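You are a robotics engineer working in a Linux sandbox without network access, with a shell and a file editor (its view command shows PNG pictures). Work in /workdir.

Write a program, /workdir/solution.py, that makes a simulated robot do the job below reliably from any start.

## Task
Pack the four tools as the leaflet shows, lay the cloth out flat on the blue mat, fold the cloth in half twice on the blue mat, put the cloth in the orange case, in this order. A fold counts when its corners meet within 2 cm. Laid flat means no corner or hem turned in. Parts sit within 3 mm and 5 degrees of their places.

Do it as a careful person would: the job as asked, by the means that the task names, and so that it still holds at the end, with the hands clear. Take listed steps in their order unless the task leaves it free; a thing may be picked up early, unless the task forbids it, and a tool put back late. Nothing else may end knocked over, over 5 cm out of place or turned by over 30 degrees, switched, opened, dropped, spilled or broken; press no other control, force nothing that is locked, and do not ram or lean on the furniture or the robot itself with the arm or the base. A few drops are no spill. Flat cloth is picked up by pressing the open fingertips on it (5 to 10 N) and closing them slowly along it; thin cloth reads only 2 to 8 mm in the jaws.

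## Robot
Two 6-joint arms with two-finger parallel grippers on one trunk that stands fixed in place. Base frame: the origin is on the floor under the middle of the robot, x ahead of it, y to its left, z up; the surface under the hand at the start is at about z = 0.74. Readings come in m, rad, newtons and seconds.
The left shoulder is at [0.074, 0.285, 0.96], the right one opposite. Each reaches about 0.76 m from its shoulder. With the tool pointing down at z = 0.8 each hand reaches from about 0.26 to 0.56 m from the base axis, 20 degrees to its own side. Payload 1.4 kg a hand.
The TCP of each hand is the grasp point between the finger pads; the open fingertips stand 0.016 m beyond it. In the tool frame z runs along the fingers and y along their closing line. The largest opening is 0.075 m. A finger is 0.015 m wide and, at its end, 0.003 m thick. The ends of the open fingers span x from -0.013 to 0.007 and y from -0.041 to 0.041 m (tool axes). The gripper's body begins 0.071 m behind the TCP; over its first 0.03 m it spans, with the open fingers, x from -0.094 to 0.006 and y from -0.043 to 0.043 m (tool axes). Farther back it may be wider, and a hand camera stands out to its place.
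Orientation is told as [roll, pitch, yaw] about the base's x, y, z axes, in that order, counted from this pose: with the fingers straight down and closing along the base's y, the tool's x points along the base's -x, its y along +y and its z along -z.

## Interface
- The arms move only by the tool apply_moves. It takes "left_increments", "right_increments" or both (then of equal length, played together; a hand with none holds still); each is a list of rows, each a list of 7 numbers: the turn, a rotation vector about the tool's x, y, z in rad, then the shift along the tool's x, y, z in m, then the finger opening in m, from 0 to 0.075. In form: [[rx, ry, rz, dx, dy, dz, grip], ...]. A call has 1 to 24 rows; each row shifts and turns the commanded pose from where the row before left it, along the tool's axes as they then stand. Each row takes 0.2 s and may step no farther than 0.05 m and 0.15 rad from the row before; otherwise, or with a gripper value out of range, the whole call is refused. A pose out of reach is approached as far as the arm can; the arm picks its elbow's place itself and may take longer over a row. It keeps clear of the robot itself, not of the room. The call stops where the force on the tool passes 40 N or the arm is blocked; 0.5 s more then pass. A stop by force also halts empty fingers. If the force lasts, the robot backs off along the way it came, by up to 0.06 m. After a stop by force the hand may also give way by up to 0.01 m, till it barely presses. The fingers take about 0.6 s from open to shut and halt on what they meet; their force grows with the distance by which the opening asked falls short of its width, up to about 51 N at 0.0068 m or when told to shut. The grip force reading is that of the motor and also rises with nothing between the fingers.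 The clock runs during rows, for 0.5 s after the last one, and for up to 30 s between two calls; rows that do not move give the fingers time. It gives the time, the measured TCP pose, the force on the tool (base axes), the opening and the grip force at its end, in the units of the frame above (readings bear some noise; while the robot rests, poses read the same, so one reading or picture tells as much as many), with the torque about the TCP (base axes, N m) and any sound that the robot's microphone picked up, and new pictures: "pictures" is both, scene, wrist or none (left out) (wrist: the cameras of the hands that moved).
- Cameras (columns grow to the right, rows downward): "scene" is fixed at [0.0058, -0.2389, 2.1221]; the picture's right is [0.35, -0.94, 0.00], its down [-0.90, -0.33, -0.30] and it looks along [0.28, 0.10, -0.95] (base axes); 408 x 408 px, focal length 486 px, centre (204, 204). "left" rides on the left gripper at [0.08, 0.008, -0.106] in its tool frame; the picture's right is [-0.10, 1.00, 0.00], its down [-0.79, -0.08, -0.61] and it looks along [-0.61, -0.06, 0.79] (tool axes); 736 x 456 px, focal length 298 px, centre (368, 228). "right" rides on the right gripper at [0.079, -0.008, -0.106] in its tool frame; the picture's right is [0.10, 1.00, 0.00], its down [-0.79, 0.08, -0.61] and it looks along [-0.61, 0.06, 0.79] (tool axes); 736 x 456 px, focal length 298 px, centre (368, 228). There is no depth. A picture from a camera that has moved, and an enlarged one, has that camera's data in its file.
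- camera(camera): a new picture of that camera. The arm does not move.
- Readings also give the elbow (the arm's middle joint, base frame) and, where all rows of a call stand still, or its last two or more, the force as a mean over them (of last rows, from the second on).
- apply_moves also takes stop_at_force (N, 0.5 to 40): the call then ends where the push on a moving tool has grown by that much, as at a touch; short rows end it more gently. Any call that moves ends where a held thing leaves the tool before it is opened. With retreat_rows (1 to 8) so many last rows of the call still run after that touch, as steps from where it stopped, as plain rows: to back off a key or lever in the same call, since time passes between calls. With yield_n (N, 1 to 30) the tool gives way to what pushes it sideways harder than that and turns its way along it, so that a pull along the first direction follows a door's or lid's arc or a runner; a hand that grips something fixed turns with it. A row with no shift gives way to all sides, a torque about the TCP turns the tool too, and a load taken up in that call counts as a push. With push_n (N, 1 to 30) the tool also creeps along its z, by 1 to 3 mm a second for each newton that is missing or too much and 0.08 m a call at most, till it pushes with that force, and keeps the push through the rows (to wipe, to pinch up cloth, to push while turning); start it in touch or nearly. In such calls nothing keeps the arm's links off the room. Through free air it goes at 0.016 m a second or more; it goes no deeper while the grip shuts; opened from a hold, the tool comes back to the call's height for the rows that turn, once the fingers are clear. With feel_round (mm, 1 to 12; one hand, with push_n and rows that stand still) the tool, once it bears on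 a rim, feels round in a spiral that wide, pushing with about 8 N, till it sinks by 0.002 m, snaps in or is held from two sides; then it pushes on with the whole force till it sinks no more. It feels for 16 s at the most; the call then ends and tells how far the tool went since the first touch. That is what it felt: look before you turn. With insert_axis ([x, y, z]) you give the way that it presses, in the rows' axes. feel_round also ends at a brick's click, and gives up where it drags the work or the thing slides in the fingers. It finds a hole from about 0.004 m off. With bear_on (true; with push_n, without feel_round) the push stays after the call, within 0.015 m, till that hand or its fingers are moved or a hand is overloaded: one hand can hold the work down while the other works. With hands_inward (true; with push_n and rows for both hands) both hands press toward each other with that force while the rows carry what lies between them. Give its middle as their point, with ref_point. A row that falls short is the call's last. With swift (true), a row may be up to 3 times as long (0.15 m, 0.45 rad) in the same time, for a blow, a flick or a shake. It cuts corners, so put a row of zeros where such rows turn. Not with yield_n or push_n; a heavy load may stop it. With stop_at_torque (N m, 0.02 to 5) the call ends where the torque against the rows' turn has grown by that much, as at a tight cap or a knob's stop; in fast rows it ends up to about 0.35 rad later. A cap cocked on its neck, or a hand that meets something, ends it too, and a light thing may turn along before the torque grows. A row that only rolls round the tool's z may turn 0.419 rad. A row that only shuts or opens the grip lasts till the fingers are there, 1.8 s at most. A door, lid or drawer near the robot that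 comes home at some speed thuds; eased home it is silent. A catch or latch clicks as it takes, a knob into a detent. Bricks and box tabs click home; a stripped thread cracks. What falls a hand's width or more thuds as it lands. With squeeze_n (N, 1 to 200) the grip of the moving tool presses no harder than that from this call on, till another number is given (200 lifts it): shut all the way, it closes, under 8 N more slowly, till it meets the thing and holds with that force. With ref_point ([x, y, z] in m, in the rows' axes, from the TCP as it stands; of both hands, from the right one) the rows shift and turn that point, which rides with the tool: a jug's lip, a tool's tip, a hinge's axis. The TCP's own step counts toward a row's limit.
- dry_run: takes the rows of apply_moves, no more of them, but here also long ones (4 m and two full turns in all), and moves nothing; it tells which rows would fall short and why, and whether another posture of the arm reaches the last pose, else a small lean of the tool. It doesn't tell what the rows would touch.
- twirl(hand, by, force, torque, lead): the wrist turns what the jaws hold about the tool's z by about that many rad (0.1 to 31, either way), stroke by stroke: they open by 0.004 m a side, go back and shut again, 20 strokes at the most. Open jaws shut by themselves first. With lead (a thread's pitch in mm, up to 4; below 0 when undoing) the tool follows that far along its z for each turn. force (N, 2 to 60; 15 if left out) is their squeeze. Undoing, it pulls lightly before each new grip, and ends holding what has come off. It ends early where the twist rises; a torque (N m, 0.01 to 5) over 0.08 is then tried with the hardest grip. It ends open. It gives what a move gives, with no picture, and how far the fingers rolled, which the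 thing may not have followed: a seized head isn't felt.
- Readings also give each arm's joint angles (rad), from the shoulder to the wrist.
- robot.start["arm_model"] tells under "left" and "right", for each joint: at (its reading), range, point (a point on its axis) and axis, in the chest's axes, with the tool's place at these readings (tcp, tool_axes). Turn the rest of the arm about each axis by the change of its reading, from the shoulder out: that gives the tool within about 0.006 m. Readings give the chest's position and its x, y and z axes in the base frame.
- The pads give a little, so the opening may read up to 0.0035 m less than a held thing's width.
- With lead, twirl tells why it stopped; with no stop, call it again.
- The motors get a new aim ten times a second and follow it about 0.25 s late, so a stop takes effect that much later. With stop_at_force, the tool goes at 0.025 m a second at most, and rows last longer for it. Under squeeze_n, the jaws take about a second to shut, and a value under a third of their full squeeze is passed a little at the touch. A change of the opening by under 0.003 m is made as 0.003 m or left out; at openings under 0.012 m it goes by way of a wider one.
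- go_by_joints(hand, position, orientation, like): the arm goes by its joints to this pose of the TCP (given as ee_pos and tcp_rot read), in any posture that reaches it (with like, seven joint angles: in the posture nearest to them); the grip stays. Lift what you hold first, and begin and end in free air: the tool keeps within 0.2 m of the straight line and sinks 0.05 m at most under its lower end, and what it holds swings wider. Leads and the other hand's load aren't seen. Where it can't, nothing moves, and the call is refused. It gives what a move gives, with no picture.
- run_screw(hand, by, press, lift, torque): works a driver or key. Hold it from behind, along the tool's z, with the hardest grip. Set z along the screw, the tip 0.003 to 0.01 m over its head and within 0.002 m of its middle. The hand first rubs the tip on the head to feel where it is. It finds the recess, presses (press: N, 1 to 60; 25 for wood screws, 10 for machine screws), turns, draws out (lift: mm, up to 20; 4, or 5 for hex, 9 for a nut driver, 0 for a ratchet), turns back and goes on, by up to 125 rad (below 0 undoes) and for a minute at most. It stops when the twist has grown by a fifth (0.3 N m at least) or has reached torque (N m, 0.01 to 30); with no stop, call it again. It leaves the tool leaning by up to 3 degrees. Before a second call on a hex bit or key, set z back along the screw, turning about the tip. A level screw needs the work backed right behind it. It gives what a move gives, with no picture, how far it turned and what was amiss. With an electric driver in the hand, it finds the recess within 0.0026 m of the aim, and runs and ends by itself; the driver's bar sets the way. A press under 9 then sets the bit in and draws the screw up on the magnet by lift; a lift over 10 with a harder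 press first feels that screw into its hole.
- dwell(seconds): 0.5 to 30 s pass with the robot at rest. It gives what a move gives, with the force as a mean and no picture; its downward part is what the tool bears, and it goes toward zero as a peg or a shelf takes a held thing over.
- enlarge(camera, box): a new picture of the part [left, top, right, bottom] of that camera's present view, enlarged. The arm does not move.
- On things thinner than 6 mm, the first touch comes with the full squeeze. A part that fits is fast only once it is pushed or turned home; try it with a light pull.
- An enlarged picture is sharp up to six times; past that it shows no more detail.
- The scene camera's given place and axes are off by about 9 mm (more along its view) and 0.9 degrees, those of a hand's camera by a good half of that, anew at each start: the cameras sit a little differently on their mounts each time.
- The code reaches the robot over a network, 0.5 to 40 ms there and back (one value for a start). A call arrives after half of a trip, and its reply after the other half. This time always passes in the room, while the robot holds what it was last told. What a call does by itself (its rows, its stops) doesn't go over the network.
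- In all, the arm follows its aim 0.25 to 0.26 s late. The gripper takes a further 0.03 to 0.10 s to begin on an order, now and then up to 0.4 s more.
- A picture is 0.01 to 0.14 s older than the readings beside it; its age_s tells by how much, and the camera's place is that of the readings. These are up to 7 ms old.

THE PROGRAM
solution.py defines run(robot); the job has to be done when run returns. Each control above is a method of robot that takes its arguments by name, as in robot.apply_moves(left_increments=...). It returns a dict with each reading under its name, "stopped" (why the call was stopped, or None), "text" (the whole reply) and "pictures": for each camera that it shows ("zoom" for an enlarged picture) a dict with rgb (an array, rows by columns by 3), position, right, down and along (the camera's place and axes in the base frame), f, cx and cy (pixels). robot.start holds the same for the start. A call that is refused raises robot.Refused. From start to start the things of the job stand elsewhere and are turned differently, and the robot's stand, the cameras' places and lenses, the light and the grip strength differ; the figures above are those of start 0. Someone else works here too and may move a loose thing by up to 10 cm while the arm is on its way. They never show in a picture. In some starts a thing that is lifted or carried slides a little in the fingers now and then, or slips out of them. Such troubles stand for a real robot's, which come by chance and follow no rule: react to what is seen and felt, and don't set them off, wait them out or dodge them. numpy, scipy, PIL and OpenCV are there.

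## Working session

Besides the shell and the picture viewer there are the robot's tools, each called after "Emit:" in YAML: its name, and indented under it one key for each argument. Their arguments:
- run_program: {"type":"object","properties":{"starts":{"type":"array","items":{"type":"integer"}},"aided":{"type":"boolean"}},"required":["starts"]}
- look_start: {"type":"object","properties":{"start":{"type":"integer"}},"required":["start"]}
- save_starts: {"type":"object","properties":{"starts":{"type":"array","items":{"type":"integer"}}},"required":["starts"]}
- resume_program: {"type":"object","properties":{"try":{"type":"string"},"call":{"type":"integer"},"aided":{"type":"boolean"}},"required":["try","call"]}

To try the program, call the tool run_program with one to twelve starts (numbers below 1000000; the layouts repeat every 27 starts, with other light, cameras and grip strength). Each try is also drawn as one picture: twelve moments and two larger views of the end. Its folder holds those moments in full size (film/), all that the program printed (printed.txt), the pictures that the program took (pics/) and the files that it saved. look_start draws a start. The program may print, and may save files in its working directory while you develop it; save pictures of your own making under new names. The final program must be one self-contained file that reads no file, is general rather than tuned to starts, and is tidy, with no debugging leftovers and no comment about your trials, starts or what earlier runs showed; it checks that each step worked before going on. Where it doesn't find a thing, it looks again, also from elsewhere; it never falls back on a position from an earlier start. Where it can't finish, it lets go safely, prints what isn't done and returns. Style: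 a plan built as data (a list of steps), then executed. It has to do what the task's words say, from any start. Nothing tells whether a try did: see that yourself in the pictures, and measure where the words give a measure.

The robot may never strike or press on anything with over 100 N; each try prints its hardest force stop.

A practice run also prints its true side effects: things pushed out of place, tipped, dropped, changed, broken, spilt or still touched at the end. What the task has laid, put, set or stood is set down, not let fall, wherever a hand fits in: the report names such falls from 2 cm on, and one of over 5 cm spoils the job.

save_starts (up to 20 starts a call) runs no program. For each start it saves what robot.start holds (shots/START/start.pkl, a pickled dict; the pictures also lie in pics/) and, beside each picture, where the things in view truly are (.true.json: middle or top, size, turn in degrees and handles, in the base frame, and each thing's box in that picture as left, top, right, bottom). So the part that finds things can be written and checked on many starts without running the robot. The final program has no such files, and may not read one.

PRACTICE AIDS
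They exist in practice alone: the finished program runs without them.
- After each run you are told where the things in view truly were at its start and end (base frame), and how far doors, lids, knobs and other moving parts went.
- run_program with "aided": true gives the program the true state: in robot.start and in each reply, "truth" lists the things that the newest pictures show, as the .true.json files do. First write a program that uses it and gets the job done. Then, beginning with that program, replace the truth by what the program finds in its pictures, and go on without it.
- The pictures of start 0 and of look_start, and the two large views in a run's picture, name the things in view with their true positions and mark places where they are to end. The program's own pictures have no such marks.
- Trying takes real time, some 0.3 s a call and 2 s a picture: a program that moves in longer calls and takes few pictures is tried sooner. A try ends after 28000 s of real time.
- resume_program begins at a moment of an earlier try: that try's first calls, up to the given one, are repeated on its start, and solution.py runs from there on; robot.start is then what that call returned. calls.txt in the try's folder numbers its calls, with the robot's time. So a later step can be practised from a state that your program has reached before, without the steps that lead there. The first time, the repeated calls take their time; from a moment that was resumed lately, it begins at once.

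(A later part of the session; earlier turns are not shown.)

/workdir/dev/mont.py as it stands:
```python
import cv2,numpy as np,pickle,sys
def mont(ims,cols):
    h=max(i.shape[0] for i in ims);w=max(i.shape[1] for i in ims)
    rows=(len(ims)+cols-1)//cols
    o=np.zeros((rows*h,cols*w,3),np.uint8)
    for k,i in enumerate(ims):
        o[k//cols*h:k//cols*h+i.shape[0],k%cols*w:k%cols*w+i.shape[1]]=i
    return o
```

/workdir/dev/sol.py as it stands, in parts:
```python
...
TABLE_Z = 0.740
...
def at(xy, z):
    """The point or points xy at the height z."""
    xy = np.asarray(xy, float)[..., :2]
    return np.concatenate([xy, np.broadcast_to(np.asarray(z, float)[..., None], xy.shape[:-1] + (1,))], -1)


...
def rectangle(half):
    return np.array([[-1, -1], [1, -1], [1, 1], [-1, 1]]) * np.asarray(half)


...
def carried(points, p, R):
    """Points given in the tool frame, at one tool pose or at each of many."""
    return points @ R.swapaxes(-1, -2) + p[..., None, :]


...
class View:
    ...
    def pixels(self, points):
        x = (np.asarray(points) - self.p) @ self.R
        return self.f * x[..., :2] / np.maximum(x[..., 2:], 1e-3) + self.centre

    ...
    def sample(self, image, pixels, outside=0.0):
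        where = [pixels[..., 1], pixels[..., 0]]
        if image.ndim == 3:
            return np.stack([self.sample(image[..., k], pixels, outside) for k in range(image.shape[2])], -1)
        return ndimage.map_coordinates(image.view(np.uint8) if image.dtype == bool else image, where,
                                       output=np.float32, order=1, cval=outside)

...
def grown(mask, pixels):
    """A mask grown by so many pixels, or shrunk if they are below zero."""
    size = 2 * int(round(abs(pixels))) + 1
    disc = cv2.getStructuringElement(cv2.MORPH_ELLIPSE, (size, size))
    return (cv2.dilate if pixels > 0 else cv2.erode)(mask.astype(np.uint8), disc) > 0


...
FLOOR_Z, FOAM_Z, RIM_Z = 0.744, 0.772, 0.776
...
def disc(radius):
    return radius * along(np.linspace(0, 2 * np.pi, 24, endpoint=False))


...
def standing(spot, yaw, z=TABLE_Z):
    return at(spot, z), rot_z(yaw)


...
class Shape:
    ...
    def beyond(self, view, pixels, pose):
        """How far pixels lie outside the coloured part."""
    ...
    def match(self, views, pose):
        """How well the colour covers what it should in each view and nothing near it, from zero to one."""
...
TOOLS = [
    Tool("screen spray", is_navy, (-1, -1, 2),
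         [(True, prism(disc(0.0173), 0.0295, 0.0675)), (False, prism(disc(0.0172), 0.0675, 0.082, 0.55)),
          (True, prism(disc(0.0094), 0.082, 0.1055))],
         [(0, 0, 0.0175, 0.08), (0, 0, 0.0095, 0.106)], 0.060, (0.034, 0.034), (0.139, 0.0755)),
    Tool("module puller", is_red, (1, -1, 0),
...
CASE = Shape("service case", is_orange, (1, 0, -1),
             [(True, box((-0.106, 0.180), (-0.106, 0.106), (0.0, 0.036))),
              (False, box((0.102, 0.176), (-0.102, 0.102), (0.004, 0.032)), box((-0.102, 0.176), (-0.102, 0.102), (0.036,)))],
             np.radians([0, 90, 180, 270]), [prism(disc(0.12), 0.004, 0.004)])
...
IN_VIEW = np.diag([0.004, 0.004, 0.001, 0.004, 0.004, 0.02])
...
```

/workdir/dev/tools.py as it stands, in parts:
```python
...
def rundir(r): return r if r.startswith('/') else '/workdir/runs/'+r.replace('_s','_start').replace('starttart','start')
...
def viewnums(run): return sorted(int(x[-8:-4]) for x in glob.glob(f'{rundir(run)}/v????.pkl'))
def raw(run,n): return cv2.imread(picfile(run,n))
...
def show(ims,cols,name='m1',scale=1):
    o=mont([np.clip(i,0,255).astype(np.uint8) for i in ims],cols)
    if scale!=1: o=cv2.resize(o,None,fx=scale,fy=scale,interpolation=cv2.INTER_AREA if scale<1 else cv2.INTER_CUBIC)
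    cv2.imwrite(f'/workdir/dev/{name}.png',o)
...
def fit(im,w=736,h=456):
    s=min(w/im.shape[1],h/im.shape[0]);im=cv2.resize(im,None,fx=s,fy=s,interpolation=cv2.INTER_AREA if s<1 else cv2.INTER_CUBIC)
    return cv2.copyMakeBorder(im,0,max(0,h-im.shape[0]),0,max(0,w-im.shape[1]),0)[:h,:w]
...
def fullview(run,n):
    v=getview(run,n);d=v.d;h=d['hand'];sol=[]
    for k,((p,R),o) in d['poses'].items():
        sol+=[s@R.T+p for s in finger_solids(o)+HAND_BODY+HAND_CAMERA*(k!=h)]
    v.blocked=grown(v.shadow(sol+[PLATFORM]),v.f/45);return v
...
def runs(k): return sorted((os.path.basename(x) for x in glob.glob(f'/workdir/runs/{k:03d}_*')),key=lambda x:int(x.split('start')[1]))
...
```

```bash
cd /workdir/dev; cat src/05_dbg.py x0.py e23.py e16.py e18.py t7.py; cat tools.py
```

```text
np.set_printoptions(legacy='1.25',suppress=True,linewidth=200)
import pickle as _pickle, time as _time, json as _json
def _freeze(o):
    if isinstance(o,dict): return {k:_freeze(v) for k,v in o.items()}
    if type(o) in(list,tuple): return type(o)(_freeze(v) for v in o)
    if globals().get(type(o).__name__) is type(o) and hasattr(o,'__dict__'): return {'__cls__':type(o).__name__,**_freeze(vars(o))}
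    return o
def _thaw(o):
    if isinstance(o,dict):
        d={k:_thaw(v) for k,v in o.items()}
        if '__cls__' in d:
            c=globals()[d.pop('__cls__')];x=c.__new__(c);vars(x).update(d);return x
        return d
    if type(o) in(list,tuple): return type(o)(_thaw(v) for v in o)
    return o
class _Proxy:
    def __init__(s,r): s._r=r; s.start=r.start; s.Refused=r.Refused
    def __getattr__(s,n):
        f=getattr(s._r,n)
        def g(**k):
            t=_time.time(); r=f(**k); DBG.n+=1; DBG.real+=_time.time()-t
            if r.get('truth'):
                for x in r['truth']: DBG.truth[x['name']]=x
            if 'time_s' in r: DBG.t=r['time_s']
            odd=[f'{a}: {r[a]}' for a in r if 'out of reach' in a or 'sound' in a or 'heard' in a]
            if r.get('stopped'): odd.append('STOP '+r['stopped'])
            if odd and n!='dry_run': DBG.log('!!',*odd)
            return r
        return g
class _Dbg:
    f=None;n=0;t=0;real=0;truth={};k=0;t0=_time.time()
    def start(s,rig):
        s.rig=rig; s.raw=rig.robot; s.scene=getattr(s,'scene',None) or rig.robot.start['pictures']['scene']; rig.robot=_Proxy(rig.robot); s.f=open('dbg.txt','w')
        for x in rig.robot.start.get('truth') or []: s.truth[x['name']]=x
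    def log(s,*a):
        print(f'[{s.n} {s.t:.0f}s {_time.time()-s.t0:.0f}r]',*a,file=s.f,flush=True)
    def view(s,hand,v,pic):
        a=s.rig.arms.get(hand)
        d=dict(hand=hand,n=s.n,p=v.p,R=v.R,f=v.f,centre=v.centre,gain=v.gain,mat=s.rig.mat,truth=dict(s.truth))
        if a: d.update(pose=a.pose,lens=a.lens(),opening=a.opening,q=a.q,model=a.model,poses={h:(b.pose,b.opening) for h,b in s.rig.arms.items()})
        _pickle.dump(d,open(f'v{s.n:04d}.pkl','wb')); v.n=s.n
    def off(s,name,pose):
        t=s.truth.get(name)
        if not t or 'blue mat' not in s.truth: return ''
        p,R=pose;c=np.array([0.037,0,0.018]) if name=='service case' else np.array([0,0,t['size'][2]/2]);m=s.rig.mat;q=p+R@c
        q=place((0,0,-m[2]),q-[m[0],m[1],0])+[*s.truth['blue mat']['top'][:2],0];yaw=np.degrees(bearing(R[:,0])-m[2])-t['yaw']-90*(name!='dusting brush')
        return f"off {np.round((q-t['centre'])*1000,1)} {wrap(yaw,180)*(name[-5:] not in 'spray torch'):.1f}"
    def shape(s,v,shape,pose):
        g=np.indices(v.size//2).reshape(2,-1).T*2.0;m=(shape.beyond(v,g,pose)<0).reshape(v.size//2).T;im=np.clip(v.rgb*1.5,0,255)[::2,::2].copy();im[m&~grown(m,-1)]=255;im[v.blocked[::2,::2]]*=0.5
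        s.image(shape.name[-4:],im)
    def rel(s,name):
        t=s.truth.get(name);c=s.truth.get('service case')
        return f"true {np.round((np.array(t['centre'])-c['centre']+[0.037,0,0.014-t['size'][2]/2])*1000).astype(int)} yaw {t['yaw']} tilt {t['tilt']}" if t and c else ''
    def cloth(s,tag):
        c=s.truth.get('cloth')
        if c: s.log('cloth',tag,(np.array(c['own_corners'])*1000).round().astype(int).tolist(),c['lies_open'],c['top_z'])
    def image(s,name,im):
        cv2.imwrite(f'd{s.n:04d}_{name}.jpg',np.clip(im,0,255).astype(np.uint8)[...,::-1] if im.ndim==3 else np.clip(im,0,255).astype(np.uint8),[cv2.IMWRITE_JPEG_QUALITY,90])
    def dump(s,name,obj): _pickle.dump(_freeze(obj),open(f'{name}{s.n:04d}.pkl','wb'))
    def checkpoint(s,**extra):
        s.rig.robot.dwell(seconds=0.5)
        st=dict(arms={h:vars(a) for h,a in s.rig.arms.items()},rig={k:v for k,v in vars(s.rig).items() if k not in('robot','arms','reply')},n=s.n,t=s.t,extra=extra,truth=s.truth,scene=dict(position=s.scene['position']))
        _pickle.dump(_freeze(st),open(f'state{s.n:04d}.pkl','wb')); s.log('checkpoint',s.n,*extra)
    def resume(s,robot,path):
        st=_thaw(_pickle.load(open(path,'rb')));rig=Rig.__new__(Rig);vars(rig).update(st['rig']);rig.robot=robot;rig.jammed=False;rig.arms={}
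        for h,d in st['arms'].items(): rig.arms[h]=Arm.__new__(Arm);rig.arms[h].adrift=False;vars(rig.arms[h]).update(d)
        rig.blocks={k:b if type(b) is list else [b] for k,b in rig.blocks.items()};vars(rig).setdefault('poses',{});[vars(a).setdefault('load',None) for a in rig.arms.values()]
        s.truth=st['truth'];s.n=st['n'];s.scene=st['scene'];s.start(rig)
        return rig,st['extra']
DBG=_Dbg()

def _guard(f):
    def run(robot):
        try: f(robot)
        except Exception as e:
            import traceback;DBG.log(traceback.format_exc());print('EXC',repr(e)[:100],[x.lineno for x in traceback.extract_tb(e.__traceback__)])
    return run
def where(e):
    import traceback;return [f'{x.name}:{x.lineno}' for x in traceback.extract_tb(e.__traceback__)][1:]
import glob as _glob
def cached(rig,robot):
    for f in sorted(_glob.glob('/workdir/runs/*/calib*.pkl'))[::-1]+_glob.glob('/workdir/runs/011_start*/state0028.pkl'):
        st=_thaw(_pickle.load(open(f,'rb')))
        if np.allclose(st['scene']['position'],robot.start['pictures']['scene']['position']):
            for h,a in rig.arms.items():
                for k in('model','spread','sightings'): setattr(a,k,st['arms'][h][k])
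            rig.mat=st['rig']['mat'];DBG.truth.update({**st['truth'],**DBG.truth});return True
def find_state(robot):
    best=None
    for f in sorted(_glob.glob('/workdir/runs/*/state*.pkl'))[::-1][:600]:
        st=_pickle.load(open(f,'rb'))
        d=sum(norm(st['arms'][h]['reading'][0]-robot.start[h+'_ee_pos']) for h in SIDE)+abs(st.get('t',robot.start['time_s'])-robot.start['time_s'])*0.002
        if d<0.003 and (best is None or d<best[0]): best=d,f
    print(best[1][-32:]);return DBG.resume(robot,best[1])
def resync(rig):
    for h,a in rig.arms.items():
        p,R=a.reading;r=rig.robot.go_by_joints(hand=h,position=[float(x) for x in p],orientation=[float(x) for x in Rotation.from_matrix(R@DOWN).as_euler('xyz')]);a.command=(p,R);a.read(r)
def blocks(rig):
    _blocks(rig);rig.blocks={k:b if type(b) is list else [b] for k,b in rig.blocks.items()}
def _blocks(rig):
    rig.blocks.pop('case',None);T=DBG.truth;l=T['case leaflet'];rig.blocks['leaflet']=Block([*l['centre'][:2],np.radians(l['yaw']+90)],(0.0965,0.21),1.005,lean=0.4)
    c=np.array(T['service case']['centre'][:2])
    for k,(d,h) in enumerate((((0,.104),(.143,.002)),((0,-.104),(.143,.002)),((-.141,0),(.002,.106)),((.104,0),(.039,.106)))): rig.blocks['case%d'%k]=Block([*(c+d),0],h,0.776)
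    rig.blocks['packed']=Block([c[0]+0.102,c[1],0],(0.026,0.095),0.85)
    rig.blocks['tray']=Block([rig.mat[0]+0.02,rig.mat[1]+0.585,0],(0.085,0.065),0.77)
    rig.blocks.pop('tools',None)
    for n,r,t in(('screen spray',0.018,0.847),('module puller',0.03,0.805),('dusting brush',0.021,0.83),('pocket torch',0.014,0.825)):
        if n in T: rig.blocks[n]=Block([*T[n]['centre'][:2],0],(0,0),t,radius=r)
VIEWS=[[0.41, 0.04, 0.9, 0.27, 0.5, -0.08],[0.35, 0.15, 0.9, 1.16, 0.52, 0.67],[0.36, 0.34, 0.89, -0.09, -0.21, 0.6],[0.3, 0.19, 0.95, 1.44, -0.1, 0.42],[0.5, 0.26, 0.95, 0.73, 0.24, 0.95],[0.39, 0.3, 0.9, 1.43, 0.63, -0.62]]
def park0(rig,h): rig.park(h)
def calibrate0(rig,robot,hands=('right','left')):
    rig.mat=m=find_mat([View(robot.start['pictures'][c]) for c in('scene','left','right')])
    if DBG.truth: rig.mat=m=np.r_[DBG.truth['blue mat']['top'][:2],0]
    for h in SIDE: rig.look(h)
    park0(rig,'left')
    for h in hands:
        s=SIDE[h]
        for c in VIEWS:
            rig.travel({h:([c[0]+0.5*(m[0]-0.41),m[1]*0.8+s*c[1],c[2]],aim(-s*c[3],c[4],0,-s*c[5]),None)},rest=1)
            rig.look(h)
        if h!=hands[-1]: park0(rig,h)
    DBG.dump('calib',dict(arms={h:vars(a) for h,a in rig.arms.items()},rig=dict(mat=rig.mat),truth=DBG.truth,scene=dict(position=DBG.scene['position'])))
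def run(robot):
    rig=Rig(robot)
    if cached(rig,robot):
        fence(rig);rig.park('left')
    else: calibrate(rig);DBG.dump('calib',dict(arms={h:vars(a) for h,a in rig.arms.items()},rig=dict(mat=rig.mat),truth=DBG.truth,scene=dict(position=DBG.scene['position'])))
    survey_bench(rig);DBG.checkpoint()
    for t in TOOLS: pack_tool(rig,t);print(t.name[-5:],DBG.rel(t.name));DBG.checkpoint()
def run(robot):
    rig=Rig(robot)
    if not cached(rig,robot): calibrate0(rig,robot)
    else: park0(rig,'left');park0(rig,'right')
    blocks(rig)
    global watch_mat
    w0=watch_mat
    def watch_mat(rig):
        if DBG.t>LIMIT: raise RuntimeError('time')
        return w0(rig)
    sheet=find_cloth(rig)
    for k in range(4):
        sheet=spread_cloth(rig,sheet);DBG.log('FLAT');DBG.cloth('flat')
        try:
            sheet=fold_once(rig,sheet);DBG.cloth('once');DBG.checkpoint()
            sheet=fold_again(rig,sheet);DBG.cloth('twice');DBG.checkpoint()
            break
        except Trouble as e:
            DBG.log('TROUBLE',e,where(e));DBG.cloth('failed');put_cloth_down(rig);sheet=watch_mat(rig)
    else: return
    mid=np.array(DBG.truth['service case']['centre'][:2])-[0.037,0]
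    stow_cloth(rig,sheet,mid)
    rig.survey('right',patch_of_table(mid,0.1,0.1),(0.2,0.3),upright=2)
LIMIT=430
def corners(t):
    c=np.array(DBG.truth['cloth']['own_corners']);print(t,(c*1000).round().astype(int).tolist(),DBG.truth['cloth']['lies_open'])
def run(robot):
    rig,ex=find_state(robot)
    sheet=watch_mat(rig)
    if sheet.area>0.7*CLOTH**2: sheet=fold_once(rig,sheet);corners('once');sheet.sides(SLANT);DBG.checkpoint()
    if sheet.area>0.4*CLOTH**2: sheet=fold_again(rig,sheet);corners('twice');sheet.sides(SPINEWARD);DBG.checkpoint()
    m=np.array(DBG.truth['service case']['centre'][:2])-[0.037,0]
    stow_cloth(rig,sheet,m);watch_patch(rig,'right',patch_of_table(m,0.1,0.1)).sides();corners('stowed')
from tools import *
import mock
def bench(n):
    m=mock.Mock(n);rig=Rig(m);T=m.T;rig.mat=np.r_[T['blue mat']['top'][:2],0];l=T['case leaflet'];fence(rig);del rig.blocks['unseen']
    rig.blocks[LEAFLET.name]=[Block((*l['centre'][:2],np.radians(l['yaw']+90)),LEAFLET_HALF,LEAFLET_TOP,radius=0.006,lean=LEAFLET_LEAN)]
    note_case(rig,standing(np.array(T['service case']['centre'][:2])-[0.037,0],0));rig.park('left')
    for t in TOOLS:
        if t.name in T: note_tool(rig,t,standing(T[t.name]['centre'][:2],np.radians(T[t.name]['yaw']+90*(t.name!='dusting brush'))))
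    return rig
if __name__=='__main__':
  import time;os.chdir('/tmp/mock')
  for n in range(27):
    rig=bench(n);o=[];t0=time.time()
    for t in TOOLS:
        if t.name not in rig.poses: continue
        seat=chained(rig.poses[CASE.name],t.pocket);g,w,c=plan_grip(rig,t,seat)
        o.append(f"{t.name[-5:]} {c:5.1f} {np.round(np.degrees(attitude(rig.poses[t.name][1]@g[1])[:2])).astype(int).tolist()}{'X' if w>t.widths[1] else ''}");note_tool(rig,t,seat)
    print(n,*o,round(time.time()-t0),sep=' | ')
import glob,pickle,json,os,re,sys
from sol import *
from mont import mont
np.set_printoptions(precision=3,suppress=True,linewidth=160)
def rundir(r): return r if r.startswith('/') else '/workdir/runs/'+r.replace('_s','_start').replace('starttart','start')
def picfile(run,n):
    ns=viewnums(run);f=sorted(glob.glob(f'{rundir(run)}/pics/*.png'),key=lambda x:int(os.path.basename(x).split('_')[0]));return f[len(f)-len(ns)+ns.index(n)]
def viewnums(run): return sorted(int(x[-8:-4]) for x in glob.glob(f'{rundir(run)}/v????.pkl'))
def raw(run,n): return cv2.imread(picfile(run,n))
def getview(run,n):
    d=pickle.load(open(f'{rundir(run)}/v{n:04d}.pkl','rb'));f=picfile(run,n);j=json.load(open(f[:-4]+'.json'));j['rgb']=cv2.imread(f)[:,:,::-1]
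    v=View(j,d['gain']);v.p,v.R=d['p'],d['R'];v.d=d;v.n=n
    return v
def show(ims,cols,name='m1',scale=1):
    o=mont([np.clip(i,0,255).astype(np.uint8) for i in ims],cols)
    if scale!=1: o=cv2.resize(o,None,fx=scale,fy=scale,interpolation=cv2.INTER_AREA if scale<1 else cv2.INTER_CUBIC)
    cv2.imwrite(f'/workdir/dev/{name}.png',o)
def ortho(v,x0,x1,y0,y1,z,res):
    X,Y=np.meshgrid(np.arange(x1,x0,-res),np.arange(y1,y0,-res),indexing='ij')
    return v.sample(v.rgb,v.pixels(at(np.dstack([X,Y]),z)))[...,::-1].copy()
def fit(im,w=736,h=456):
    s=min(w/im.shape[1],h/im.shape[0]);im=cv2.resize(im,None,fx=s,fy=s,interpolation=cv2.INTER_AREA if s<1 else cv2.INTER_CUBIC)
    return cv2.copyMakeBorder(im,0,max(0,h-im.shape[0]),0,max(0,w-im.shape[1]),0)[:h,:w]
def checkpoints(run): return sorted(int(x[-8:-4]) for x in glob.glob(f'{rundir(run)}/state????.pkl'))
def topview(run,n,c=None,half=0.26,res=0.0013,z=0.745):
    v=getview(run,n);t=v.d['truth'].get('cloth');c=v.d['mat'] if c is None else c
    im=np.ascontiguousarray(ortho(v,c[0]-half,c[0]+half,c[1]-half,c[1]+half,z,res))
    if t:
        for k,p in enumerate(t['own_corners']): u=(int((c[1]+half-p[1])/res),int((c[0]+half-p[0])/res));cv2.circle(im,u,2,(0,0,255),-1);cv2.putText(im,str(k),u,0,0.5,(0,0,255),1)
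    cv2.putText(im,f'{run[-7:]} {n}',(2,14),0,0.5,(255,255,255),1);return im
def log(run,pat='.',skip='register|travel|viewp|settle',w=190):
    for l in open(rundir(run)+'/dbg.txt').read().splitlines():
        if re.search(pat,l) and not re.search(skip,l):
            l=re.sub(r'\[(\d+) \d+s \d+r\]',r'\1',l).replace(', ',' ').replace("'",'').replace('stopped in row','').replace('; the commanded pose is now the measured one','');l=re.sub(r' +',' ',l);l=re.sub(r'(?<!\d)0\.','.',l);print(l[:w])
DBG.dump=lambda *a:None
DBG.log=lambda *a:None
def fullview(run,n):
    v=getview(run,n);d=v.d;h=d['hand'];sol=[]
    for k,((p,R),o) in d['poses'].items():
        sol+=[s@R.T+p for s in finger_solids(o)+HAND_BODY+HAND_CAMERA*(k!=h)]
    v.blocked=grown(v.shadow(sol+[PLATFORM]),v.f/45);return v
def drawsheet(run,S,n,c=None,half=0.26,res=0.0019,corners=True):
    c=S.middle if c is None else c;im=topview(run,n,c,half,res)
    px=lambda p:np.round(np.c_[(c[1]+half-np.atleast_2d(p)[:,1])/res,(c[0]+half-np.atleast_2d(p)[:,0])/res]).astype(np.int32)
    cv2.polylines(im,[px(S.rim)],True,(0,0,0),1)
    for u in px(S.hidden) if len(S.hidden) else []: cv2.circle(im,tuple(u),1,(255,0,255))
    for k in S.corners() if corners else []:
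        u=px(k.point)[0];good=k.flaw<1;cv2.circle(im,tuple(u),4,(0,255,0) if good else (255,255,255),1)
        if k.flaw<2: cv2.putText(im,f'{k.flaw:.1f}',tuple(u+[4,12]),0,0.4,(255,255,255),1)
        if good:
            for s in k.stretches: cv2.line(im,tuple(u),tuple(px(s[-1])[0]),(0,255,0),1)
    return im
def sheets(run): return sorted(int(x[-8:-4]) for x in glob.glob(f'{rundir(run)}/sheet????.pkl'))
def sheetpic(run,n,half=0.26,res=0.0019,k=-1):
    d=pickle.load(open(f'{rundir(run)}/sheet{n:04d}.pkl','rb'));V=[fullview(run,i) for i in d['views']]
    return drawsheet(run,Sheet(V),d['views'][k],half=half,res=res)
def finalsheets(run):
    S=sheets(run);C=checkpoints(run);return [S[0] if len(S)<2 or S[1]-S[0]>6 else S[1]]+[max(s for s in S if s<c) for c in C]
def seqpics(run,n=8,half=0.26,res=0.0024):
    ims=[]
    for s in finalsheets(run)[:n]:
        try: ims.append(sheetpic(run,s,half,res))
        except Exception as e: print(run,s,e)
    return ims+[ims[0]*0]*(n-len(ims))
def brief(run):
    o=[]
    for l in open(rundir(run)+'/dbg.txt'):
        if not l.startswith('['): continue
        n=l[1:].split()[0];l=l.split('] ',1)[-1].strip()
        if l.startswith('PINCH'): o.append('P'+''.join(m[0]+('+' if float(m[1])>0.0006 else '-') for m in re.findall(r"'(l|r)\w+': \(([\d.]+)",l)))
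        elif l.startswith('hem'): o.append(l[4:])
        elif l.startswith('span'): o.append(l[:9])
        elif l.startswith('TROUB'): o.append(l[8:].split('[')[0])
        elif l.startswith('checkp'): o.append(f'|{n}|')
        elif l.startswith('!!'): o.append('!'+('slip' if 'left the tool' in l else 'arm' if 'other arm' in l else 'far' if 'out of reach' in l else l[3:60]))
    print(run[-7:],' '.join(o))
def brief(run):
    o=[]
    for l in open(rundir(run)+'/dbg.txt'):
        if not l.startswith('['): continue
        n=l[1:].split()[0];l=l.split('] ',1)[-1].strip()
        if l.startswith('PINCH'): o.append('P'+''.join(m[0]+('+' if float(m[1])>0.0006 else '-') for m in re.findall(r"'(l|r)\w+': \(([\d.]+)",l)))
        elif l.startswith('edge ['): o.append('E'+('+' if l.endswith(' 1.0') else '-'))
        elif l.startswith('apex'): o.append('apex'+l.split()[1][1:])
        elif l.startswith('cloth rel'): o.append('r'+l.split()[-2][1:])
        elif l.startswith('cloth stro'): o.append('s'+l.split()[-2][1:])
        elif l.startswith('TROUB'): o.append(l[8:].split('[')[0].replace('the ',''))
        elif l.startswith('checkp'): o.append(f'|{n}|')
        elif l.startswith('FLAT'): o.append('FLAT')
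        elif l.startswith('!!'): o.append('!'+('slip' if 'left the tool' in l else 'arm' if 'other arm' in l else 'far' if 'out of reach' in l else l[3:60]))
    print(run[-7:],' '.join(o))
def runs(k): return sorted((os.path.basename(x) for x in glob.glob(f'/workdir/runs/{k:03d}_*')),key=lambda x:int(x.split('start')[1]))
def seg(r,a,b,w=200,skip='register|viewp|settle|travel'):
    print('---',r)
    for l in open(rundir(r)+'/dbg.txt').read().splitlines():
        m=re.match(r'\[(\d+) \d+s \d+r\] (.*)',l)
        if m and a<=int(m[1])<=b and not re.match(skip,m[2]):
            print(m[1],re.sub(r'(?<!\d)0\.','.',re.sub(' +',' ',m[2].replace(', ',' ').replace("'",'')))[:w])
```

```bash
cd /workdir/dev; python - <<'E'
from tools import *
for r in runs(45)+runs(44)+runs(43):
    print(r,[l.strip()[:140] for l in open(rundir(r)+'/dbg.txt') if 'find service' in l], viewnums(r)[:24])
E
cat mock.py
```

```text
045_start1 ["[10 15s 19r] find service case (array([0.99, 0.98]), 'off [ 1.  -1.9  0.3] -0.2')"] [4, 6, 8, 10, 13, 15, 17, 20, 23, 30, 32, 35, 41, 44, 48, 54, 60, 63, 68, 73, 75, 79, 85, 90]
045_start9 ["[10 12s 17r] find service case (array([0.87, 0.87]), 'off [40.5 -0.2  0.4] -0.0')"] [4, 6, 8, 10, 13, 15, 17, 20, 22, 29, 31, 34, 40, 43, 47, 53, 56, 58, 64, 67, 70, 74, 77, 79]
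045_start24 ["[10 13s 17r] find service case (array([0.88, 0.88]), 'off [33.8 -0.3  0.4] -0.0')"] [4, 6, 8, 10, 13, 15, 17, 20, 25, 30, 32, 35, 41, 44, 48, 54, 57, 61, 67, 70, 73, 79, 82, 85]
045_start25 ["[10 13s 16r] find service case (array([0.85, 0.85]), 'off [-36.5  -0.8   0.6] 0.2')"] [4, 6, 8, 10, 13, 15, 17]
"""Kinematic stand-in: perfect tracking, flat-shaded pictures. Only for catching slips in the code."""
import sys,os,pickle,glob,json,runpy,time,copy
import numpy as np,cv2
from scipy.spatial.transform import Rotation
import sol as S
def truths(n):
    T={}
    for f in glob.glob(f'/workdir/shots/{n}/pics/*.true.json'):
        j=json.load(open(f));j=j if isinstance(j,list) else j.get('things',j)
        for x in j: T[x['name']]=x
    m=T['blue mat']['top']
    T.setdefault('case leaflet',dict(name='case leaflet',size=[0.42,0.193,0.265],centre=[m[0]+0.34,m[1],0.87],yaw=-90))
    T.setdefault('service case',dict(name='service case',size=[0,0,0.036],centre=[m[0]-0.035,m[1]-0.335,0.758],yaw=-90))
    return T
class Refused(Exception): pass
class Mock:
    Refused=Refused
    def __init__(s,n,aided=True):
        s.start=pickle.load(open(f'/workdir/shots/{n}/start.pkl','rb'));s.T=truths(n);s.t=0;s.aided=aided
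        s.arm={h:S.Arm(h,s.start) for h in S.SIDE};s.cmd={h:s.arm[h].reading for h in S.SIDE};s.w={h:0.075 for h in S.SIDE};s.extra=None
        if aided: s.start['truth']=list(s.T.values())
    def pose(s,h):
        p,R=s.cmd[h];a=s.arm[h]
        if len(getattr(s,'held',{}))==2 and s.w['left']==s.w['right']==0:
            d=s.cmd[S.OTHER[h]][0]-p;p=p+S.unit(d)*max(S.norm(d)-0.29,0)/2
        q=S.inverse(h,p,R)
        q0=q;f=0
        for _ in range(12):
            tp,tR,pts,ax=a.true_pose(q);tip=tp+0.016*tR[:,2];low=tip[2]-0.006*abs(tR[2,0])
            if f==0 and low>=0.7418: break
            J=np.cross(ax,tip-pts)[:,2];f=f+0.7*(0.742-low)/(J*J/S.STIFFNESS).sum();q=q+0.7*(q0+J/S.STIFFNESS*f-q)
        return S.forward(h,q)[:2]
    def reply(s):
        r=dict(stopped=None,time_s=s.t,text='',pictures={})
        if s.aided: r['truth']=list(s.T.values())
        for h in s.cmd:
            p,R=s.pose(h);q=S.inverse(h,p,R)
            r.update({h+'_ee_pos':list(p),h+'_tcp_rot':list(Rotation.from_matrix(R@S.DOWN).as_euler('xyz')),h+'_contact_force':[0,0,0],h+'_opening':max(s.w[h],s.tool[2] if h=='right' and getattr(s,'tool',0) else 0.002),h+'_grip_force':0,h+'_wrist_torque':[0,0,0],h+'_joint angles':list(np.insert(q,2,0))})
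        return r
    def apply_moves(s,left_increments=None,right_increments=None,**k):
        if left_increments and right_increments: assert len(left_increments)==len(right_increments)
        f=3 if k.get('swift') else 1
        for h,rows in(('left',left_increments),('right',right_increments)):
            if rows is None: continue
            assert 1<=len(rows)<=24;json.dumps(rows);json.dumps(k)
            for r in rows:
                assert S.norm(np.array(r[:3]))<=0.15*f and S.norm(np.array(r[3:6]))<=0.05*f and 0<=r[6]<=0.075,r
                p,R=s.cmd[h];s.cmd[h]=(p+R@r[3:6],R@S.exp_rot(r[:3]));s.w[h]=r[6]
                if S.joint_room(S.inverse(h,*s.cmd[h]))<-0.01: print('MOCK: out of reach',h,np.round(s.cmd[h][0],3))
        s.cloth()
        s.t+=0.5+0.2*len(left_increments or right_increments)
        return s.reply()
    def things(s):
        T=s.T
        if not hasattr(s,'P'):
            s.P={t.name:S.standing(T.get(t.name,dict(centre=[0.6,-0.5]))['centre'][:2],np.radians(T.get(t.name,dict(yaw=0))['yaw']+90*(t.name!='dusting brush'))) for t in S.TOOLS};s.tool=None
            s.P['service case']=S.standing(np.array(T['service case']['centre'][:2])-[0.037,0],0);s.P['case leaflet']=S.standing(T['case leaflet']['centre'][:2],np.radians(T['case leaflet']['yaw']+90))
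        a=s.arm['right'];hand=a.true_pose(S.inverse('right',*s.cmd['right']))[:2]
        if s.tool and s.w['right']>0:
            p,R=s.P[s.tool[0]];s.P[s.tool[0]]=(S.at(p,max(p[2],0.744 if p[1]<s.P['service case'][0][1]+0.1 else 0.742)),R);s.tool=None
        if s.tool: s.P[s.tool[0]]=S.chained(hand,s.tool[1])
        elif s.w['right']==0:
            for t in S.TOOLS:
                p,R=s.P[t.name]
                if S.norm(p+t.height*S.UP-hand[0])<0.01: s.tool=t.name,S.chained(S.inverted(hand),(p,R)),t.widths[int(abs(hand[1][:,1]@R[:,1])>0.5)]
    def cloth(s):
        s.things()
        r=s.reply();[a.read(r) for a in s.arm.values()];tip={h:s.arm[h].tip for h in S.SIDE};st=s.__dict__.setdefault('held',{})
        if 'cloth' not in s.T or os.environ.get('RECT'): return
        def put(c): s.T['cloth']=dict(s.T['cloth'],own_corners=S.at(np.array(c),0.744).tolist())
        C=np.array(s.T['cloth']['own_corners'])[:,:2];gone=[h for h in st if s.w[h]>0]
        for h in S.SIDE:
            if s.w[h]==0 and tip[h][2]<0.76 and h not in st: st[h]=[tip[h],0]
            if h in st: st[h][1]=max(st[h][1],tip[h][2]);s.top=max(getattr(s,'top',0),tip[h][2])
        if list(st)==['left'] and s.w['left']==0 and st['left'][1]>1.1 and tip['left'][2]<0.8: put(tip['left'][:2]+[[0,0],[-0.03,-0.27],[-0.1,-0.31],[-0.14,-0.24]]) if not getattr(s,'drawn',0) else 0;s.drawn=1
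        if len(st)==2 and 0.002<s.w['left']<0.005: pass
        if s.w["left"]==s.w["right"]==0.07 and tip['left'][2]<0.75: put((C.min(0)+C.max(0))/2+S.rectangle([0.154,0.154]))
        if gone:
            mid=sum(tip[h] for h in gone)[:2]/len(gone);d=mid-sum(st[h][0] for h in gone)[:2]/len(gone);lo,hi=C.min(0),C.max(0);c=(lo+hi)/2
            ln=S.unit((tip['left']-tip['right'])[:2]);rect=lambda m,w,hf:put(S.place([*m,S.bearing(w)],S.rectangle(hf)))
            if gone==['right'] and 'left' in st and st['left'][1]>1.1 and st['right'][1]>0.9:
                put([tip['left'][:2],tip['right'][:2],*[(tip['left']+tip['right'])[:2]/2+[0.2,e] for e in(0,0.001)]]);del st['right'];return
            if len(gone)==2 and st['left'][1]>1.0: put(mid+S.rectangle([0.145,0.154])+[0.135 if mid[0]<0.4 else -0.135,0])
            elif len(gone)==2 and st['left'][1]<0.8: pass
            elif len(gone)==2 and st['left'][1]>0.9: w=-S.left_of(ln);rect(mid-0.065*w,w,[0.077,0.154 if S.norm(tip['left']-tip['right'])>0.2 else 0.077])
            elif gone==['right'] and st['right'][1]>0.79: put(np.array(s.T['service case']['centre'][:2])+[-0.037,0]+S.rectangle([0.075,0.075]))
            st.clear()
    def go_by_joints(s,hand,position,orientation,like=None):
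        s.cmd[hand]=(np.array(position),Rotation.from_euler('xyz',orientation).as_matrix()@S.DOWN);return s.reply()
    def dry_run(s,**k): json.dumps(k);return dict(text='ok')
    def dwell(s,seconds): s.t+=seconds;return s.reply()
    def render(s,h,win=None):
        if h=='scene': return s.start['pictures']['scene']
        a=s.arm[h];a.read(s.reply());p,R,_=a.camera(a.q,a.travel);f,cx,cy=297.6,368,228
        if win is not None: k=736/(win[2]-win[0]);f,cx,cy=f*k,(cx-win[0])*k,(cy-win[1])*k
        pic=dict(rgb=np.full((456,736,3),150,np.uint8),f=f,cx=cx,cy=cy,position=p,right=R[:,0],down=R[:,1],along=R[:,2]);v=S.View(pic,1.0);im=pic['rgb']
        im[v.shadow([S.at(S.rectangle(S.MAT_HALF)+s.T['blue mat']['top'][:2],S.MAT_Z)])]=(40,90,160)
        if 'cloth' in s.T: im[v.shadow([np.array(s.T['cloth']['own_corners'])])]=(200,180,40)
        if s.w[h]==0 and 0.76<a.tip[2]<0.78: im[v.shadow([S.at(a.tip[:2]+S.rectangle([0.03,0.03]),S.MAT_Z)])]=(40,90,160)
        s.things()
        for sh,col in((S.LEAFLET,(170,80,30)),(S.CASE,(170,80,30)),*sorted(zip(S.TOOLS,((20,45,100),(130,30,25),(30,90,45),(60,35,100))),key=lambda x:-S.norm(s.P[x[0].name][0]-p))):
            for c,*solids in sh.layers: im[np.all([v.shadow([S.carried(x,*s.P[sh.name])]) for x in solids],0)]=col if c else (70,70,70)
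        if s.extra: s.extra(v,im)
        im[v.shadow(a.solids(False))]=50
        return pic
    def camera(s,camera): return dict(pictures={camera:s.render(camera)})
    def enlarge(s,camera,box): return dict(pictures={'zoom':s.render(camera,box)})
def mock_of(n):
    if ':' not in n: return Mock(int(n))
    r,c=n.split(':');m=Mock(int(r.split('start')[1]));st=pickle.load(open(f'/workdir/runs/{r}/state{int(c):04d}.pkl','rb'));m.T.update(st['truth'])
    for h,d in st['arms'].items(): m.cmd[h]=d['command'];m.w[h]=d['grip'];m.arm[h].model=d['model'];m.start[h+'_ee_pos']=d['reading'][0]
    if os.environ.get('RECT'): x0,x1,y0,y1=map(float,os.environ['RECT'].split(','));m.T['cloth']=dict(m.T['cloth'],own_corners=[[x0,y0,.744],[x1,y0,.744],[x1,y1,.744],[x0,y1,.744]])
    if m.T['cloth']['lies_open']<0.35 and not os.environ.get('RECT'): m.T['cloth']=dict(m.T['cloth'],own_corners=S.at(S.place([*m.T['cloth']['centre'][:2],-0.785],S.rectangle([0.076,0.076])),0.744).tolist())
    m.start['time_s']=m.t=st.get('t',0);m.start['truth']=list(m.T.values());return m
if __name__=='__main__':
    os.makedirs('/tmp/mock',exist_ok=True);os.chdir('/tmp/mock')
    for n in sys.argv[1:]:
        for f in glob.glob('/tmp/mock/*'): os.remove(f)
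        t=time.time();m=mock_of(n);runpy.run_path('/workdir/solution.py')['run'](m);print(n,'sim',round(m.t),'cpu',round(time.time()-t))Traceback (most recent call last):
  File "<stdin>", line 3, in <module>
FileNotFoundError: [Errno 2] No such file or directory: '/workdir/runs/044_start24/dbg.txt'
```

```bash
cd /workdir/dev; python - <<'E'
from tools import *
ims=[]
for r in ('045_start9','045_start25'):
  for n in (8,10):
    v=fullview(r,n);t=v.d['truth']['service case'];im=raw(r,n).copy()
    pose=standing(np.array(t['centre'][:2])-[0.037,0],0)
    g=np.indices(v.size).reshape(2,-1).T*1.0;m=(CASE.beyond(v,g,pose)<0).reshape(v.size).T
    im[m&~grown(m,-1)]=255
    ims.append(im)
show(ims,2)
E
```

```text
(no output)
```

View /workdir/dev/m1.png

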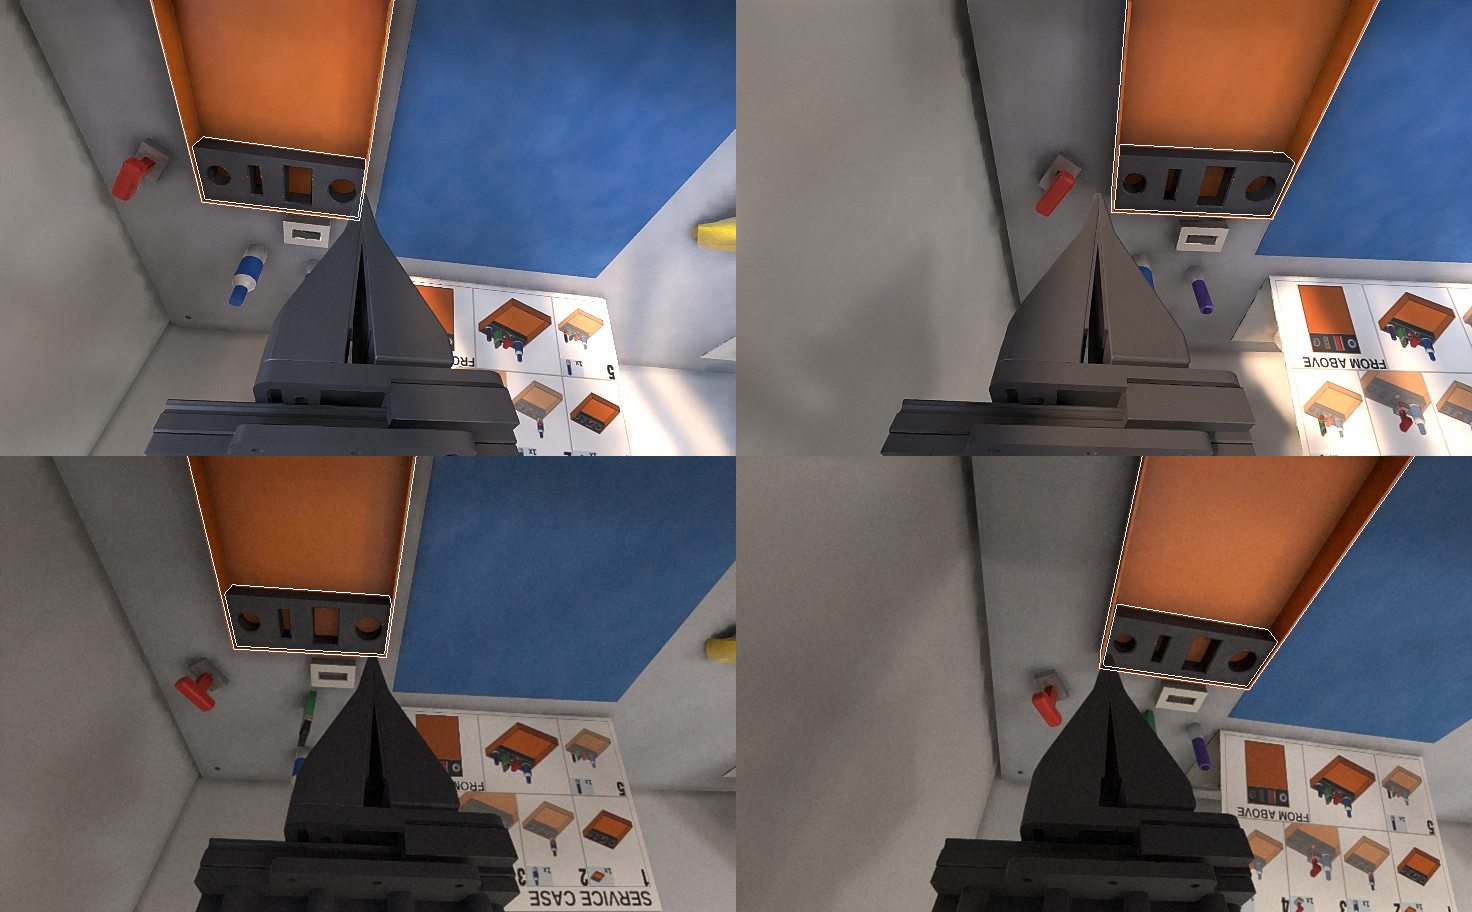

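```bash
cd /workdir/dev; python - <<'E'
from tools import *
ims=[]
for r in ('045_start9','045_start25','045_start1','045_start24'):
  for n in (8,10):
    v=fullview(r,n);t=v.d['truth']['service case']
    pose=CASE.fit([v],standing(np.array(t['centre'][:2])-[0.037,0],0),IN_VIEW);print(r,n,np.round((pose[0]-np.array(t['centre'])+[0.037,0,0.018])*1000,1),CASE.match([v],pose),v.p)
    res=0.00033
    X,Y=np.meshgrid(np.arange(0.185,0.095,-res),np.arange(0.112,-0.112,-res),indexing='ij')
    im=v.sample(v.rgb,v.pixels(carried(at(np.dstack([X,Y]),FOAM_Z-TABLE_Z).reshape(-1,3),*pose).reshape(X.shape+(3,))))[...,::-1].copy()
    im=np.ascontiguousarray(np.clip((im/255)**0.6*330,0,255).astype(np.uint8))
    px=lambda p:np.round(np.c_[(0.112-p[:,1])/res,(0.185-p[:,0])/res]).astype(np.int32)
    for tool,ring in zip(TOOLS,(disc(0.020),rectangle((0.0275,0.0185)),rectangle((0.023,0.009)),disc(0.0155))):
        cv2.polylines(im,[px(ring+tool.pocket[0][:2])],True,(255,255,0),1)
    ims.append(im)
show(ims,2)
E
```

```text
045_start9 8 [ 0.9 -0.2  0.2] [0.995] [ 0.216 -0.14   1.102]
045_start9 10 [ 2.3  1.5 -1.6] [0.994] [ 0.254 -0.354  1.091]
045_start25 8 [ 0.5 -0.7  1.6] [0.994] [ 0.23  -0.324  1.126]
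045_start25 10 [ 2.7  1.8 -2.2] [0.985] [ 0.223 -0.519  1.076]
045_start1 8 [ 0.7 -1.1  0.5] [0.989] [ 0.221 -0.042  1.124]
045_start1 10 [-0.  -2.2  2.8] [0.99] [ 0.315 -0.369  1.123]
045_start24 8 [ 6.1  0.1 -0.1] [0.993] [ 0.236 -0.163  1.101]
045_start24 10 [ 5.  -0.2  1.5] [0.992] [ 0.247 -0.485  1.124]
```

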